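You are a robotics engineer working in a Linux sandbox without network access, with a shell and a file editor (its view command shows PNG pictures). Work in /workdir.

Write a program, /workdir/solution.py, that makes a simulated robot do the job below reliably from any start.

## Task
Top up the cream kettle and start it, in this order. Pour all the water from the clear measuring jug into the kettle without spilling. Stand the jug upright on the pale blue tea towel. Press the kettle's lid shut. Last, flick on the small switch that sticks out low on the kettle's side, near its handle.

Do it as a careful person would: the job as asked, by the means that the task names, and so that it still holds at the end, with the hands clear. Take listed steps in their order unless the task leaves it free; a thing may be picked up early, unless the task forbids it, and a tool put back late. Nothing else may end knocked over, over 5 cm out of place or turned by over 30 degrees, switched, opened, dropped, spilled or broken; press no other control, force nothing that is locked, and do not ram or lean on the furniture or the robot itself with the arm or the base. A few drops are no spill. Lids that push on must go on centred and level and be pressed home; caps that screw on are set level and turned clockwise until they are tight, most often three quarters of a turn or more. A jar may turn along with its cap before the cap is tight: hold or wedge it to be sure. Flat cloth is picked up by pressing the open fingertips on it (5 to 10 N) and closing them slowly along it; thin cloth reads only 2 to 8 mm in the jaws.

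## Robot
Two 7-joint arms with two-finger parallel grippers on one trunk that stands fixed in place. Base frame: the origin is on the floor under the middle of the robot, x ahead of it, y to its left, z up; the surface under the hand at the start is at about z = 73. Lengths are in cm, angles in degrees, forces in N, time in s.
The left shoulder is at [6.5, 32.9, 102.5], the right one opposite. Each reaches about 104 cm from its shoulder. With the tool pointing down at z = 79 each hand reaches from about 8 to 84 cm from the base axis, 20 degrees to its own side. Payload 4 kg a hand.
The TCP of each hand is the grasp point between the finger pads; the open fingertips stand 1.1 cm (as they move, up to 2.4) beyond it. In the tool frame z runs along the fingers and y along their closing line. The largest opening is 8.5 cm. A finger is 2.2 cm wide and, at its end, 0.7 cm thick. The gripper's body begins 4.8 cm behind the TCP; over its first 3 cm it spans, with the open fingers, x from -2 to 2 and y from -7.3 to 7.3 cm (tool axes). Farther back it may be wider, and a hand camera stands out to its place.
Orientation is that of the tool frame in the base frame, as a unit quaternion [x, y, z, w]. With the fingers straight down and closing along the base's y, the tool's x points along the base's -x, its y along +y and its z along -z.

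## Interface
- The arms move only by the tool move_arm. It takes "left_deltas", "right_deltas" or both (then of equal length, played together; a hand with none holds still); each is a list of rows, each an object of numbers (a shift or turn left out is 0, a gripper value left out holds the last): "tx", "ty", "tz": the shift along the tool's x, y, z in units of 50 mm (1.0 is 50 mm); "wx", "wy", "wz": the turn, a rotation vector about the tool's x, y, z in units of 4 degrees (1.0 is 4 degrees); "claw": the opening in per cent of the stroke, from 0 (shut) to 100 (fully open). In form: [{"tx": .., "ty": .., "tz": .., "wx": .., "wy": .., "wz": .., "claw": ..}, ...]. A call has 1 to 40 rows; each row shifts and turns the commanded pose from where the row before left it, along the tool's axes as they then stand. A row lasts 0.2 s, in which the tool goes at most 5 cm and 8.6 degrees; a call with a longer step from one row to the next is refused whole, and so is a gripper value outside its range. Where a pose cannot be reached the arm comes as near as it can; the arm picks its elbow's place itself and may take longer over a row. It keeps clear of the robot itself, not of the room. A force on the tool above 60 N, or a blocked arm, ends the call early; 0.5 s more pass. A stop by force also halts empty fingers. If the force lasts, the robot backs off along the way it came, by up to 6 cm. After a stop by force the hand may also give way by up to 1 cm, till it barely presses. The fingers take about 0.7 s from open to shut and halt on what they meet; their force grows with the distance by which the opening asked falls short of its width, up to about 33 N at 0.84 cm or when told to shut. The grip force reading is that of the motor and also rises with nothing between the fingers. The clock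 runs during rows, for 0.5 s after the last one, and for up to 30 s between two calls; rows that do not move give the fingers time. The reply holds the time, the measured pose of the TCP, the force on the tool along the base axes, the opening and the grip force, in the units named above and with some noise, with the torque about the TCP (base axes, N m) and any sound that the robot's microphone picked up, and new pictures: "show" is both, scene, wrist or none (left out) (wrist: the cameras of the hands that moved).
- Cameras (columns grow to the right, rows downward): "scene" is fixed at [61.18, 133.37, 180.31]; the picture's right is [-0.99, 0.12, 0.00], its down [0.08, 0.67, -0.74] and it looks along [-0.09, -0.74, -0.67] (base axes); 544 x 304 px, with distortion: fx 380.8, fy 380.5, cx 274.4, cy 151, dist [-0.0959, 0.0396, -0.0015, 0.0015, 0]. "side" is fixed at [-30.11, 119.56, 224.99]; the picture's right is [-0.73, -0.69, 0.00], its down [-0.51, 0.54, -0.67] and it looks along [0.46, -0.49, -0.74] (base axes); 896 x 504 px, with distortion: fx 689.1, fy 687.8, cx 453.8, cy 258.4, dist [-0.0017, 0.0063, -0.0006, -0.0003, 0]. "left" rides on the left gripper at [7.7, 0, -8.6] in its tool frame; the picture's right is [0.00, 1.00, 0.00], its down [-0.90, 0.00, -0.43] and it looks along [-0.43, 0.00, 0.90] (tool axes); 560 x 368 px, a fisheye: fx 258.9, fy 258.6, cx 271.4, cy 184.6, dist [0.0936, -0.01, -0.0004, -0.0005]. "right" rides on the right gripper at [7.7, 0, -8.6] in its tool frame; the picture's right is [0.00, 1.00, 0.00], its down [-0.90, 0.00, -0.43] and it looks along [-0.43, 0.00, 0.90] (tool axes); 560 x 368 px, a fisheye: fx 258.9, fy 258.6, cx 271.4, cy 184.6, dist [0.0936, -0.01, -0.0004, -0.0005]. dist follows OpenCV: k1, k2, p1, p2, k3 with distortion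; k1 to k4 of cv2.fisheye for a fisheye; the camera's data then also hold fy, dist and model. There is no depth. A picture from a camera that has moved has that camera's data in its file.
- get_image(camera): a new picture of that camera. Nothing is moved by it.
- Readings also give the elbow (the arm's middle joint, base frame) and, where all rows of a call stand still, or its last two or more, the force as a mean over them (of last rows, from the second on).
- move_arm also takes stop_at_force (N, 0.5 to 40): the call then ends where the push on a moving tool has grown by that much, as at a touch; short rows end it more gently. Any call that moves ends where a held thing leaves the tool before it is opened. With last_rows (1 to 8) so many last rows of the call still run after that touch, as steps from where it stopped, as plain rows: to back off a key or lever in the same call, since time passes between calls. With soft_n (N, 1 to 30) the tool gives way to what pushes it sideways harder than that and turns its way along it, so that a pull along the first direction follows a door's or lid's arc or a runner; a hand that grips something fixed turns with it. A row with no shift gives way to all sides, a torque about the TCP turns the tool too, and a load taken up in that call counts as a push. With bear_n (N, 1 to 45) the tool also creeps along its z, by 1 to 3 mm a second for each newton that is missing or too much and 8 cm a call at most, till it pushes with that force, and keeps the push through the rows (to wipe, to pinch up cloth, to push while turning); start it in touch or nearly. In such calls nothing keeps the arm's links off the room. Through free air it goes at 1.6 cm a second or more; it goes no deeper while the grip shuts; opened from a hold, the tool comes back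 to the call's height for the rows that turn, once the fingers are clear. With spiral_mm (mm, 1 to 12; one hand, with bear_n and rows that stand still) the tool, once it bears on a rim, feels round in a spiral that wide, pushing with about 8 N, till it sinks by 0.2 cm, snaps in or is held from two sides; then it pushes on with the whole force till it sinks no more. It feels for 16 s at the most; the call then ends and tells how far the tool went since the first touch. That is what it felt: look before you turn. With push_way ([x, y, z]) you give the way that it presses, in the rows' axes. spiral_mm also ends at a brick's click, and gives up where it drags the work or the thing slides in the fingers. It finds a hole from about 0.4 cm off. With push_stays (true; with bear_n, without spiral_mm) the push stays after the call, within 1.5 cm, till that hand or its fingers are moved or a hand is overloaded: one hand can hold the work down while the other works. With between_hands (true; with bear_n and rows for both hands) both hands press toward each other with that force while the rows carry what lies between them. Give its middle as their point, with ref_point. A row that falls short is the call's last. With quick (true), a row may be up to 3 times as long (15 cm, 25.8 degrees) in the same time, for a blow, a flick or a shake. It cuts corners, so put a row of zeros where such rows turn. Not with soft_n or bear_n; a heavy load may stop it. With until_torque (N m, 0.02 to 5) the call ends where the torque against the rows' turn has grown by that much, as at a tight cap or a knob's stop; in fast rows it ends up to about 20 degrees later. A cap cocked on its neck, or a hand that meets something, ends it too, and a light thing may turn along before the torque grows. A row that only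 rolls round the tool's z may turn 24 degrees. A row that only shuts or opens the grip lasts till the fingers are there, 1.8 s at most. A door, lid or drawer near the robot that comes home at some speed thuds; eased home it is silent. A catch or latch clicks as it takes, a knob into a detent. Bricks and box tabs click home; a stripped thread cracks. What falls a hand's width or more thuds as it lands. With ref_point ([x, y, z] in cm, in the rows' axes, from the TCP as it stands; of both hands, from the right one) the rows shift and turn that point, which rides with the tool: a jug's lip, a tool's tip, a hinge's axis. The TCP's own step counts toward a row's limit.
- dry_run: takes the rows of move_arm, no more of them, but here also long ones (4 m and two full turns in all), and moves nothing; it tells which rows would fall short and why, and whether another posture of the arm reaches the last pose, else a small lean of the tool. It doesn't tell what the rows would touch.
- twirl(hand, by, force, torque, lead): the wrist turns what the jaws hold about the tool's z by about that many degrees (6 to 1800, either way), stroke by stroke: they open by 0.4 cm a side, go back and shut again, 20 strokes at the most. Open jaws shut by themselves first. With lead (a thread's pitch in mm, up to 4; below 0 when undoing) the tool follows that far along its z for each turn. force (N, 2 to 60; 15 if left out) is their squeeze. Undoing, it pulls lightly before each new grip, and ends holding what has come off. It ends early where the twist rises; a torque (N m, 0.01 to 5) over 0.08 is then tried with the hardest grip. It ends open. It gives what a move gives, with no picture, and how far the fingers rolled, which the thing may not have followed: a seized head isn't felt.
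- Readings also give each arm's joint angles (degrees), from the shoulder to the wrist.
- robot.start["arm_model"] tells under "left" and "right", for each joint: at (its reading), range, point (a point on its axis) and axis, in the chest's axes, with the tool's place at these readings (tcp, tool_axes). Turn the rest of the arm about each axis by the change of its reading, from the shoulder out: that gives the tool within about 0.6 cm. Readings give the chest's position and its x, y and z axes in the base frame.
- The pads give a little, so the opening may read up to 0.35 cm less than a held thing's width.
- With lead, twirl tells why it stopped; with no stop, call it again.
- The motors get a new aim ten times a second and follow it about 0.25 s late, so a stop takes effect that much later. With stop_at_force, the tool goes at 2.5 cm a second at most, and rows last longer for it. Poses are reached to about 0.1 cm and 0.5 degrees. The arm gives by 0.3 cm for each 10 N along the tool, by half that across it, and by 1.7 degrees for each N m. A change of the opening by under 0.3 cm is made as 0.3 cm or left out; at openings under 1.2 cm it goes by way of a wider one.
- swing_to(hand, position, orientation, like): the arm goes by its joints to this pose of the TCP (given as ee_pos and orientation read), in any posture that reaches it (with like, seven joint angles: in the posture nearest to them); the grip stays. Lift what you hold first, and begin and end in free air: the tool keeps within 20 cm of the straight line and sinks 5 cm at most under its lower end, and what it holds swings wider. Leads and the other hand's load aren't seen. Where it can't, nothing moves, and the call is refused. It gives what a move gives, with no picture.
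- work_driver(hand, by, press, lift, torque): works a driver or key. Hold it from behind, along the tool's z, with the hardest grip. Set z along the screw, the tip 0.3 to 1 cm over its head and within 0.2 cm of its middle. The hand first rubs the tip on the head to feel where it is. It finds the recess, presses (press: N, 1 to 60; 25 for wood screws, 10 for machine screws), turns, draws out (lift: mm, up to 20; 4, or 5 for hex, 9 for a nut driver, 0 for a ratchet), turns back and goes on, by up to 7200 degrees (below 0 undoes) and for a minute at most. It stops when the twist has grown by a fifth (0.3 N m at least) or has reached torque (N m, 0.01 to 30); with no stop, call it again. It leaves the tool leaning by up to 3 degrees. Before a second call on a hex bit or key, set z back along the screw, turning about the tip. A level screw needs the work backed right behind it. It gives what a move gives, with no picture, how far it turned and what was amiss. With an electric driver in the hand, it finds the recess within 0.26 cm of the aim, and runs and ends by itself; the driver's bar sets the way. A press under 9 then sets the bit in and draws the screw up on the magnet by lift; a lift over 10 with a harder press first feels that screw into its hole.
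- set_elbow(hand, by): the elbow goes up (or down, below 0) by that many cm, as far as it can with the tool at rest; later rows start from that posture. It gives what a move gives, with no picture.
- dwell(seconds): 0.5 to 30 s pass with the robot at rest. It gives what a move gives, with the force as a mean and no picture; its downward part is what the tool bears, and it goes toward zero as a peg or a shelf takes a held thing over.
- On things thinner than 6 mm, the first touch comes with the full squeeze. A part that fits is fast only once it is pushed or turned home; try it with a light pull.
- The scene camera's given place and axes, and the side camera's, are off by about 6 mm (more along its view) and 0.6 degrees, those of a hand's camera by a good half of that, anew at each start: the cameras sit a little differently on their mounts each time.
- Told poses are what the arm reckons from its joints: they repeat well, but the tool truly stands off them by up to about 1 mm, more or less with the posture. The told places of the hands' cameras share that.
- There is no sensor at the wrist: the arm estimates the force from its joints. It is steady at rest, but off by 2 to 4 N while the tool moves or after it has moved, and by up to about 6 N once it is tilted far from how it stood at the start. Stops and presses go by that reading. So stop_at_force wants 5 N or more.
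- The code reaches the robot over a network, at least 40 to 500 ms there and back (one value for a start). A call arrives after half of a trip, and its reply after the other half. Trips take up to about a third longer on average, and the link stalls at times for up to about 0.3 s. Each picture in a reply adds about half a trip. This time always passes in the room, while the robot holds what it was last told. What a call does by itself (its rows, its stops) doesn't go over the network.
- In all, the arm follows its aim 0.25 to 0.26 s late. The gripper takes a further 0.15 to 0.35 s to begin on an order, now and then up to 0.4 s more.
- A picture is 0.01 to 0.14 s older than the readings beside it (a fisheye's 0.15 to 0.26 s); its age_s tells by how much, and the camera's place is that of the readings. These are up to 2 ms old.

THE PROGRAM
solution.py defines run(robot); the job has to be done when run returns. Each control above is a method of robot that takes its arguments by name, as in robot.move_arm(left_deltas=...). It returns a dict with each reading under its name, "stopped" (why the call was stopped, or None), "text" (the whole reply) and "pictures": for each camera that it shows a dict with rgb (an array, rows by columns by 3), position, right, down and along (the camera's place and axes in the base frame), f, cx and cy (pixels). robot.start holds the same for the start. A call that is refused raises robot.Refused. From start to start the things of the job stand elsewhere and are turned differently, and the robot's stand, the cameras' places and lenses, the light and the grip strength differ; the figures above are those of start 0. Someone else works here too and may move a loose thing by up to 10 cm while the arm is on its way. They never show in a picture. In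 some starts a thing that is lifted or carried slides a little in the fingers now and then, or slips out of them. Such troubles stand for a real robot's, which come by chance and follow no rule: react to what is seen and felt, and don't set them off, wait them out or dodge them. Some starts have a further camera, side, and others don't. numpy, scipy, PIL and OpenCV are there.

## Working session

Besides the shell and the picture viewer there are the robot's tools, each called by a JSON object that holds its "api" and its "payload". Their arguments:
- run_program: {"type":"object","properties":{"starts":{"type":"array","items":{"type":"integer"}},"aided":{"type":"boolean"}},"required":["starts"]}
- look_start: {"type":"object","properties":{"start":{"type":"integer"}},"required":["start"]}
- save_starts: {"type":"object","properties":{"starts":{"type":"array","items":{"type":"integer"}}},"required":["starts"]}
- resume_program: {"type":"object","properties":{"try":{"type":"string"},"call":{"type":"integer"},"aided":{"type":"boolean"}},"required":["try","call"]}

Start 0 reads:
t: 0.0
left_ee_pos: [31.74, 33.29, 123.88]
left_orientation: [0.0, 1.0, -0.001, 0.001]
left_ft_force: [0.0, 0.0, 0.0]
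left_torque: [0.0, 0.0, 0.0]
left_finger_gap: 8.51
left_finger_force: 0.1
left_joint angles: [101.7, -27.5, 53.6, 77.3, 24.8, 117.5, 140.6]
left_elbow: [10.71, 51.4, 140.0]
right_ee_pos: [45.8, 3.69, 119.07]
right_orientation: [0.001, 1.0, 0.002, 0.002]
right_ft_force: [0.0, 0.0, 0.0]
right_torque: [0.0, 0.0, 0.0]
right_finger_gap: 8.51
right_finger_force: 0.1
right_joint angles: [42.5, 38.5, -0.3, 23.8, 0.2, 117.4, 137.3]
right_elbow: [25.7, -15.71, 135.38]
chest position: [-0.01, -0.01, 102.48]
chest axes: [[1.0, -0.0004, 0.0], [0.0004, 1.0, 0.0], [0.0, 0.0, 1.0]]
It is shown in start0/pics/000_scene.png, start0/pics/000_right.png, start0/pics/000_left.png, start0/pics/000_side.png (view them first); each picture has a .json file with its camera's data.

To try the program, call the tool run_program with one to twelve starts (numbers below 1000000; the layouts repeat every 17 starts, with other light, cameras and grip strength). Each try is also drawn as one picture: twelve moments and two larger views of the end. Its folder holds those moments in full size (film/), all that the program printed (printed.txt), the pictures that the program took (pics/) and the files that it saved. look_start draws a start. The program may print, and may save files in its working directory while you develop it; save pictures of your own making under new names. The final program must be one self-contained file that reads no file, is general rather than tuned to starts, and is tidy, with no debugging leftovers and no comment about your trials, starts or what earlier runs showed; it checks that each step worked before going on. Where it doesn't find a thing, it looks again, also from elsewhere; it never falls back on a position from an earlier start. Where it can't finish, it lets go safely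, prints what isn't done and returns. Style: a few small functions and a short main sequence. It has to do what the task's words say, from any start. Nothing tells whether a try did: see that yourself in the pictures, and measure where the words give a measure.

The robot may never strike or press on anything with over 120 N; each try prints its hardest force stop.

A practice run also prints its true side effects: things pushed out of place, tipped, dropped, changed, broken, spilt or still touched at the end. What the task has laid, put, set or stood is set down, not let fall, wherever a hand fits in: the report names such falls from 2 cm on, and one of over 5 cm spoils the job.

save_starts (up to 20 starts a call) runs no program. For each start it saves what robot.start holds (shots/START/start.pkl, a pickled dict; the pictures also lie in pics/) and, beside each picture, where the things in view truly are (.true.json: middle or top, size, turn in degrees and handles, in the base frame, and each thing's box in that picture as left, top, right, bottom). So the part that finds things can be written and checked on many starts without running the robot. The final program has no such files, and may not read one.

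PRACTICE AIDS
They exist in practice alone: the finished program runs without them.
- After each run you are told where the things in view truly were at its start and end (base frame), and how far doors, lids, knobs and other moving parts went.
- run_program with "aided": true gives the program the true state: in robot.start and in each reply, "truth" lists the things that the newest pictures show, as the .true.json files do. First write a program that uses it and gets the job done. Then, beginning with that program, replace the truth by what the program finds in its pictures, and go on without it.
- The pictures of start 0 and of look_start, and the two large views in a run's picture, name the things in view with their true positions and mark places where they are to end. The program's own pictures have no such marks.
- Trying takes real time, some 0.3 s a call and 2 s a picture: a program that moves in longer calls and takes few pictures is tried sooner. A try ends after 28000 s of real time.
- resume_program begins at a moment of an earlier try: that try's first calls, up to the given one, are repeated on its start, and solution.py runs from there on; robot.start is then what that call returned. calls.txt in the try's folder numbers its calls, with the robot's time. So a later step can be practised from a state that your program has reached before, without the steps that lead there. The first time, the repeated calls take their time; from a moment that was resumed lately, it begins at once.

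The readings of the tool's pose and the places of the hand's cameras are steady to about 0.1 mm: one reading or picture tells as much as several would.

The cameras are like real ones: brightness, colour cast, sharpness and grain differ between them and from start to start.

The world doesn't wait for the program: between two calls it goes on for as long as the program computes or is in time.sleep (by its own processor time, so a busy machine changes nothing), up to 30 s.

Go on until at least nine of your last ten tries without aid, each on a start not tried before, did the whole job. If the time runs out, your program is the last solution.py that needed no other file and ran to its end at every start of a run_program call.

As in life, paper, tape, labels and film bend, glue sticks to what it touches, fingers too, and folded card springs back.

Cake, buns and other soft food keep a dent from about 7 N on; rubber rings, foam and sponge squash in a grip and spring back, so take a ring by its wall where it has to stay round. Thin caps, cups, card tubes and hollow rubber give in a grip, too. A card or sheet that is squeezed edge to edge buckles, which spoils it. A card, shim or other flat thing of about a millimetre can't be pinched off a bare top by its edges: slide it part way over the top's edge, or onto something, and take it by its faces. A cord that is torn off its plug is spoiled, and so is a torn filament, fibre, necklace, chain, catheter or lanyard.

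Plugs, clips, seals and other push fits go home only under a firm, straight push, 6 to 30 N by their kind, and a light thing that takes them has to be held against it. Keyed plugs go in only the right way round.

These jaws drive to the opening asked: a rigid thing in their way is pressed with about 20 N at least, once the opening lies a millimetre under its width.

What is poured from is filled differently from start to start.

```bash
cd /workdir && ls -la && find . -type f | head -50 && nproc && free -g && python3 -c "import numpy, scipy, cv2, PIL; print(numpy.__version__, scipy.__version__, cv2.__version__, PIL.__version__)"; python3 --version
```

```text
total 16
drwxr-xr-x  4 agent agent 4096 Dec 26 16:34 .
drwxr-xr-x 22 root  root  4096 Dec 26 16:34 ..
drwxr-xr-x  2 agent agent 4096 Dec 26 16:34 pics
drwxr-xr-x  3 agent agent 4096 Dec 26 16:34 start0
./start0/pics/000_scene.png
./start0/pics/000_left.json
./start0/pics/000_left.png
./start0/pics/000_scene.json
./start0/pics/000_right.png
./start0/pics/000_side.json
./start0/pics/000_right.json
./start0/pics/000_side.png
2
               total        used        free      shared  buff/cache   available
Mem:               3           0           3           0           0           3
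Swap:              0           0           0
2.3.5 1.16.1 4.12.0 12.3.0
Python 3.13.15
```

View /workdir/start0/pics/000_scene.png

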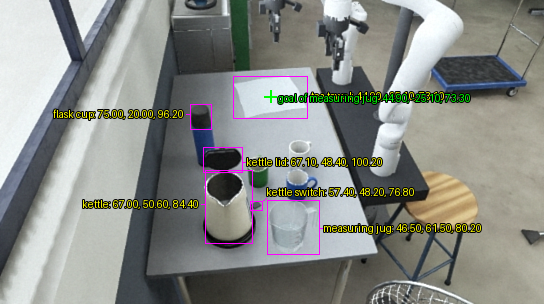

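View /workdir/start0/pics/000_side.png

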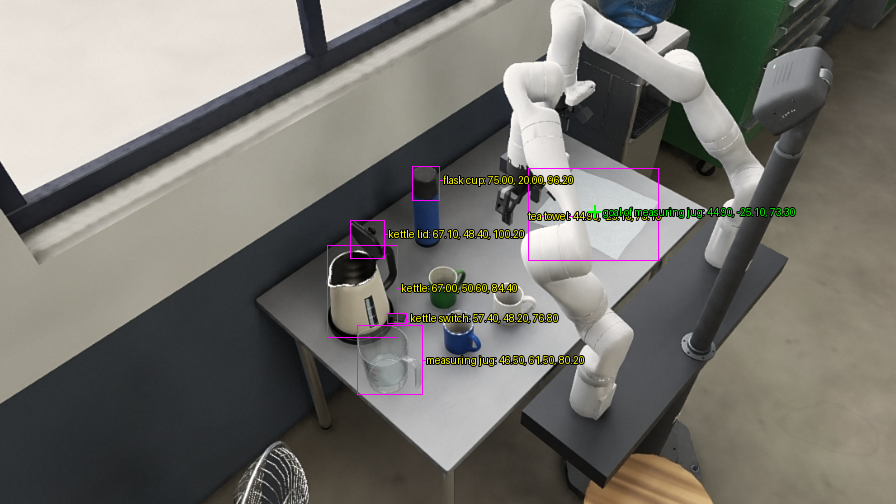

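View /workdir/start0/pics/000_right.png

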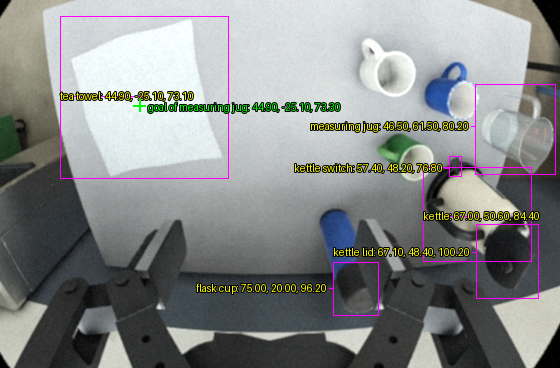

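View /workdir/start0/pics/000_left.png

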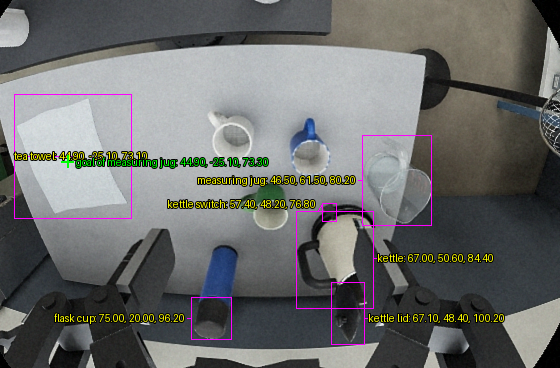

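{"api": "save_starts", "payload": {"starts": [0,1,2,3,4,5,6,7,8,9,10,11,12,13,14,15,16]}}

```text
shots/0: start.pkl, pics/000_scene.true.json, pics/000_right.true.json, pics/000_left.true.json, pics/000_side.true.json
shots/1: start.pkl, pics/000_scene.true.json, pics/000_right.true.json, pics/000_left.true.json, pics/000_side.true.json
shots/2: start.pkl, pics/000_scene.true.json, pics/000_right.true.json, pics/000_left.true.json, pics/000_side.true.json
shots/3: start.pkl, pics/000_scene.true.json, pics/000_right.true.json, pics/000_left.true.json, pics/000_side.true.json
shots/4: start.pkl, pics/000_scene.true.json, pics/000_right.true.json, pics/000_left.true.json, pics/000_side.true.json
shots/5: start.pkl, pics/000_scene.true.json, pics/000_right.true.json, pics/000_left.true.json, pics/000_side.true.json
shots/6: start.pkl, pics/000_scene.true.json, pics/000_right.true.json, pics/000_left.true.json, pics/000_side.true.json
shots/7: start.pkl, pics/000_scene.true.json, pics/000_right.true.json, pics/000_left.true.json, pics/000_side.true.json
shots/8: start.pkl, pics/000_scene.true.json, pics/000_right.true.json, pics/000_left.true.json, pics/000_side.true.json
shots/9: start.pkl, pics/000_scene.true.json, pics/000_right.true.json, pics/000_left.true.json, pics/000_side.true.json
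shots/10: start.pkl, pics/000_scene.true.json, pics/000_right.true.json, pics/000_left.true.json, pics/000_side.true.json
shots/11: start.pkl, pics/000_scene.true.json, pics/000_right.true.json, pics/000_left.true.json, pics/000_side.true.json
shots/12: start.pkl, pics/000_scene.true.json, pics/000_right.true.json, pics/000_left.true.json, pics/000_side.true.json
shots/13: start.pkl, pics/000_scene.true.json, pics/000_right.true.json, pics/000_left.true.json, pics/000_side.true.json
shots/14: start.pkl, pics/000_scene.true.json, pics/000_right.true.json, pics/000_left.true.json, pics/000_side.true.json
shots/15: start.pkl, pics/000_scene.true.json, pics/000_right.true.json, pics/000_left.true.json, pics/000_side.true.json
shots/16: start.pkl, pics/000_scene.true.json, pics/000_right.true.json, pics/000_left.true.json, pics/000_side.true.json
```

```bash
cd /workdir && cat start0/pics/*.json; ls -R shots | head -40
```

```text
{"position": [24.01, 33.33, 132.42], "right": [0.0004, 1.0, -0.0006], "down": [0.9025, -0.0001, 0.4307], "along": [0.4307, -0.0007, -0.9025], "f": 258.9, "cx": 271.4, "cy": 184.6, "fy": 258.6, "dist": [0.0936, -0.01, -0.0004, -0.0005], "model": "fisheye", "age_s": 0.192}{"position": [38.07, 3.66, 127.57], "right": [0.0012, 1.0, 0.0032], "down": [0.9019, -0.0025, 0.4321], "along": [0.4321, 0.0023, -0.9019], "f": 258.9, "cx": 271.4, "cy": 184.6, "fy": 258.6, "dist": [0.0936, -0.01, -0.0004, -0.0005], "model": "fisheye", "age_s": 0.218}{"position": [61.18, 133.37, 180.31], "right": [-0.9932, 0.1167, 0.0], "down": [0.0782, 0.6652, -0.7426], "along": [-0.0867, -0.7375, -0.6698], "f": 380.8, "cx": 274.4, "cy": 151.0, "fy": 380.5, "dist": [-0.0959, 0.0396, -0.0015, 0.0015, 0], "model": "radial", "age_s": 0.022}{"position": [-30.11, 119.56, 224.99], "right":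 [-0.7285, -0.6851, 0.0], "down": [-0.5091, 0.5414, -0.6691], "along": [0.4583, -0.4874, -0.7432], "f": 689.1, "cx": 453.8, "cy": 258.4, "fy": 687.8, "dist": [-0.0017, 0.0063, -0.0006, -0.0003, 0], "model": "radial", "age_s": 0.051}shots:
0
1
10
11
12
13
14
15
16
2
3
4
5
6
7
8
9

shots/0:
pics
start.pkl

shots/0/pics:
000_left.json
000_left.png
000_left.true.json
000_right.json
000_right.png
000_right.true.json
000_scene.json
000_scene.png
000_scene.true.json
000_side.json
000_side.png
000_side.true.json

shots/1:
pics
start.pkl
```

```bash
cd /workdir && cat shots/0/pics/000_side.true.json; echo; cat shots/0/pics/000_left.true.json; echo; python3 -c "
import pickle,numpy as np
s=pickle.load(open('shots/0/start.pkl','rb'))
def show(d,ind=0):
    for k,v in d.items():
        if isinstance(v,dict):
            print(' '*ind,k,':');show(v,ind+2)
        elif isinstance(v,np.ndarray) and v.size>20: print(' '*ind,k,v.shape,v.dtype)
        else: print(' '*ind,k,repr(v))
show(s)
"
```

```text
{"time_s": 0.0, "things": [{"name": "measuring jug", "centre": [46.5, 61.5, 80.2], "size": [17.3, 12.0, 14.5], "yaw": -166.0, "tilt": 0, "foot_top_z": [73.0, 87.5], "handles": [[38.7, 59.6, 81.0]], "box": [357, 325, 422, 394]}, {"name": "kettle", "centre": [67.0, 50.6, 84.4], "size": [21.9, 15.6, 19.6], "yaw": -90.0, "tilt": 0, "foot_top_z": [74.6, 94.2], "handles": [[67.0, 41.3, 85.9]], "box": [327, 245, 397, 337]}, {"name": "tea towel", "centre": [44.9, -25.1, 73.1], "corners": [[32.5, -42.1, 73.1], [62.3, -37.1, 73.1], [57.8, -7.1, 73.1], [28.0, -12.1, 73.1]], "top_z": 73.3, "own_corners": [[57.8, -7.1, 73.1], [28.0, -12.1, 73.1], [32.5, -42.1, 73.1], [62.3, -37.1, 73.1]], "lies_open": 1.0, "box": [528, 168, 658, 260]}, {"name": "kettle lid", "centre": [67.1, 48.4, 100.2], "handles":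 [[67.0, 46.3, 102.2]], "moves": "turns", "axis": [1.0, 0.0, 0.0], "pivot": [67.0, 47.6, 94.5], "now": 82.0, "shut_open": [0.0, 82.0], "box": [350, 220, 384, 258]}, {"name": "kettle switch", "centre": [57.4, 48.2, 76.8], "handles": [[56.9, 48.0, 77.2]], "moves": "turns", "axis": [0.5, -0.87, 0.0], "pivot": [60.8, 50.2, 76.8], "now": 0.0, "shut_open": [0.0, 14.0], "box": [387, 313, 406, 323]}, {"name": "flask cup", "centre": [75.0, 20.0, 96.2], "size": [7.4, 7.2, 6.6], "yaw": -90.0, "tilt": 0, "foot_top_z": [92.9, 99.5], "box": [412, 166, 439, 200]}]}
{"time_s": 0.0, "things": [{"name": "measuring jug", "centre": [46.5, 61.5, 80.2], "size": [17.3, 12.0, 14.5], "yaw": -166.0, "tilt": 0, "foot_top_z": [73.0, 87.5], "handles": [[38.7, 59.6, 81.0]], "box": [362, 135, 431, 225]}, {"name": "kettle", "centre": [67.0, 50.6, 84.4], "size": [21.9, 15.6, 19.6], "yaw": -90.0, "tilt": 0, "foot_top_z": [74.6, 94.2], "handles": [[67.0, 41.3, 85.9]], "box": [296, 211, 373, 308]}, {"name": "tea towel", "centre": [44.9, -25.1, 73.1], "corners": [[32.5, -42.1, 73.1], [62.3, -37.1, 73.1], [57.8, -7.1, 73.1], [28.0, -12.1, 73.1]], "top_z": 73.3, "own_corners": [[57.8, -7.1, 73.1], [28.0, -12.1, 73.1], [32.5, -42.1, 73.1], [62.3, -37.1, 73.1]], "lies_open": 1.0, "box": [14, 94, 131, 218]}, {"name": "kettle lid", "centre": [67.1, 48.4, 100.2], "handles": [[67.0, 46.3, 102.2]], "moves": "turns", "axis": [1.0, 0.0, 0.0], "pivot": [67.0, 47.6, 94.5], "now": 82.0, "shut_open": [0.0, 82.0], "box": [331, 282, 364, 344]}, {"name": "kettle switch", "centre": [57.4, 48.2, 76.8], "handles": [[56.9, 48.0, 77.2]], "moves": "turns", "axis": [0.5, -0.87, 0.0], "pivot": [60.8, 50.2, 76.8], "now": 0.0, "shut_open": [0.0, 14.0], "box": [322, 203, 336, 221]}, {"name": "flask cup", "centre": [75.0, 20.0, 96.2], "size":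 [7.4, 7.2, 6.6], "yaw": -90.0, "tilt": 0, "foot_top_z": [92.9, 99.5], "box": [191, 297, 231, 339]}]}
 stopped None
 text 't: 0.0\nleft_ee_pos: [31.74, 33.29, 123.88]\nleft_orientation: [0.0, 1.0, -0.001, 0.001]\nleft_ft_force: [0.0, 0.0, 0.0]\nleft_torque: [0.0, 0.0, 0.0]\nleft_finger_gap: 8.51\nleft_finger_force: 0.1\nleft_joint angles: [101.7, -27.5, 53.6, 77.3, 24.8, 117.5, 140.6]\nleft_elbow: [10.71, 51.4, 140.0]\nright_ee_pos: [45.8, 3.69, 119.07]\nright_orientation: [0.001, 1.0, 0.002, 0.002]\nright_ft_force: [0.0, 0.0, 0.0]\nright_torque: [0.0, 0.0, 0.0]\nright_finger_gap: 8.51\nright_finger_force: 0.1\nright_joint angles: [42.5, 38.5, -0.3, 23.8, 0.2, 117.4, 137.3]\nright_elbow: [25.7, -15.71, 135.38]\nchest position: [-0.01, -0.01, 102.48]\nchest axes: [[1.0, -0.0004, 0.0], [0.0004, 1.0, 0.0], [0.0, 0.0, 1.0]]'
 t 0.0
 left_ee_pos [31.74, 33.29, 123.88]
 left_orientation [0.0, 1.0, -0.001, 0.001]
 left_ft_force [0.0, 0.0, 0.0]
 left_torque [0.0, 0.0, 0.0]
 left_finger_gap 8.51
 left_finger_force 0.1
 left_joint angles [101.7, -27.5, 53.6, 77.3, 24.8, 117.5, 140.6]
 left_elbow [10.71, 51.4, 140.0]
 right_ee_pos [45.8, 3.69, 119.07]
 right_orientation [0.001, 1.0, 0.002, 0.002]
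 right_ft_force [0.0, 0.0, 0.0]
 right_torque [0.0, 0.0, 0.0]
 right_finger_gap 8.51
 right_finger_force 0.1
 right_joint angles [42.5, 38.5, -0.3, 23.8, 0.2, 117.4, 137.3]
 right_elbow [25.7, -15.71, 135.38]
 chest position [-0.01, -0.01, 102.48]
 chest axes [[1.0, -0.0004, 0.0], [0.0004, 1.0, 0.0], [0.0, 0.0, 1.0]]
 pictures :
   scene :
     position array([ 61.18, 133.37, 180.31])
     right array([-0.9932,  0.1167,  0.    ])
     down array([ 0.0782,  0.6652, -0.7426])
     along array([-0.0867, -0.7375, -0.6698])
     f 380.8
     cx 274.4
     cy 151.0
     fy 380.5
     dist array([-0.0959,  0.0396, -0.0015,  0.0015,  0.    ])
     model 'radial'
     age_s 0.022
     rgb (304, 544, 3) uint8
   right :
     position array([ 38.07,   3.66, 127.57])
     right array([0.0012, 1.    , 0.0032])
     down array([ 0.9019, -0.0025,  0.4321])
     along array([ 0.4321,  0.0023, -0.9019])
     f 258.9
     cx 271.4
     cy 184.6
     fy 258.6
     dist array([ 0.0936, -0.01  , -0.0004, -0.0005])
     model 'fisheye'
     age_s 0.218
     rgb (368, 560, 3) uint8
   left :
     position array([ 24.01,  33.33, 132.42])
     right array([ 4.e-04,  1.e+00, -6.e-04])
     down array([ 9.025e-01, -1.000e-04,  4.307e-01])
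     along array([ 4.307e-01, -7.000e-04, -9.025e-01])
     f 258.9
     cx 271.4
     cy 184.6
     fy 258.6
     dist array([ 0.0936, -0.01  , -0.0004, -0.0005])
     model 'fisheye'
     age_s 0.192
     rgb (368, 560, 3) uint8
   side :
     position array([-30.11, 119.56, 224.99])
     right array([-0.7285, -0.6851,  0.    ])
     down array([-0.5091,  0.5414, -0.6691])
     along array([ 0.4583, -0.4874, -0.7432])
     f 689.1
     cx 453.8
     cy 258.4
     fy 687.8
     dist array([-0.0017,  0.0063, -0.0006, -0.0003,  0.    ])
     model 'radial'
     age_s 0.051
     rgb (504, 896, 3) uint8
 arm_model :
   left :
     at [101.74, -27.51, 53.59, 77.29, 24.79, 117.48, 140.58]
     range [[-175.0, 175.0], [-126.0, 126.0], [-175.0, 175.0], [2.0, 145.0], [-175.0, 175.0], [-117.0, 117.0], [-175.0, 175.0]]
     point [[6.0, 33.0, -12.84], [6.53, 32.89, 0.0], [9.13, 42.27, 18.66], [10.64, 51.42, 37.56], [24.45, 39.32, 47.44], [31.7, 33.34, 52.34], [31.7, 33.31, 35.59]]
     axis [[0.0, 0.0, -1.0], [0.9791, -0.2035, 0.0], [0.094, 0.4522, 0.887], [0.7264, 0.5781, -0.3717], [0.6848, -0.563, 0.4626], [0.6351, 0.7725, 0.0], [0.0011, -0.0009, -1.0]]
     slides [False, False, False, False, False, False, False]
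     tcp [31.72, 33.3, 21.39]
     tool_axes [[-1.0, 0.0, -0.0011], [0.0, 1.0, -0.0009], [0.0011, -0.0009, -1.0]]
   right :
     at [42.47, 38.51, -0.33, 23.81, 0.25, 117.44, 137.33]
     range [[-175.0, 175.0], [-126.0, 126.0], [-175.0, 175.0], [2.0, 145.0], [-175.0, 175.0], [-117.0, 117.0], [-175.0, 175.0]]
     point [[6.0, -33.0, -12.84], [6.36, -33.4, 0.0], [16.46, -25.02, 16.46], [25.68, -15.71, 32.93], [38.83, -2.74, 42.61], [45.72, 3.62, 47.53], [45.77, 3.68, 30.79]]
     axis [[0.0, 0.0, 1.0], [-0.6753, 0.7376, 0.0], [-0.4592, -0.4204, -0.7825], [-0.6785, 0.7346, 0.0035], [-0.6516, -0.5997, -0.4646], [-0.6771, 0.7359, -0.0003], [-0.0033, -0.0027, 1.0]]
     slides [False, False, False, False, False, False, False]
     tcp [45.81, 3.72, 16.58]
     tool_axes [[-1.0, 0.0009, -0.0033], [0.0009, 1.0, 0.0027], [0.0033, 0.0027, -1.0]]
```

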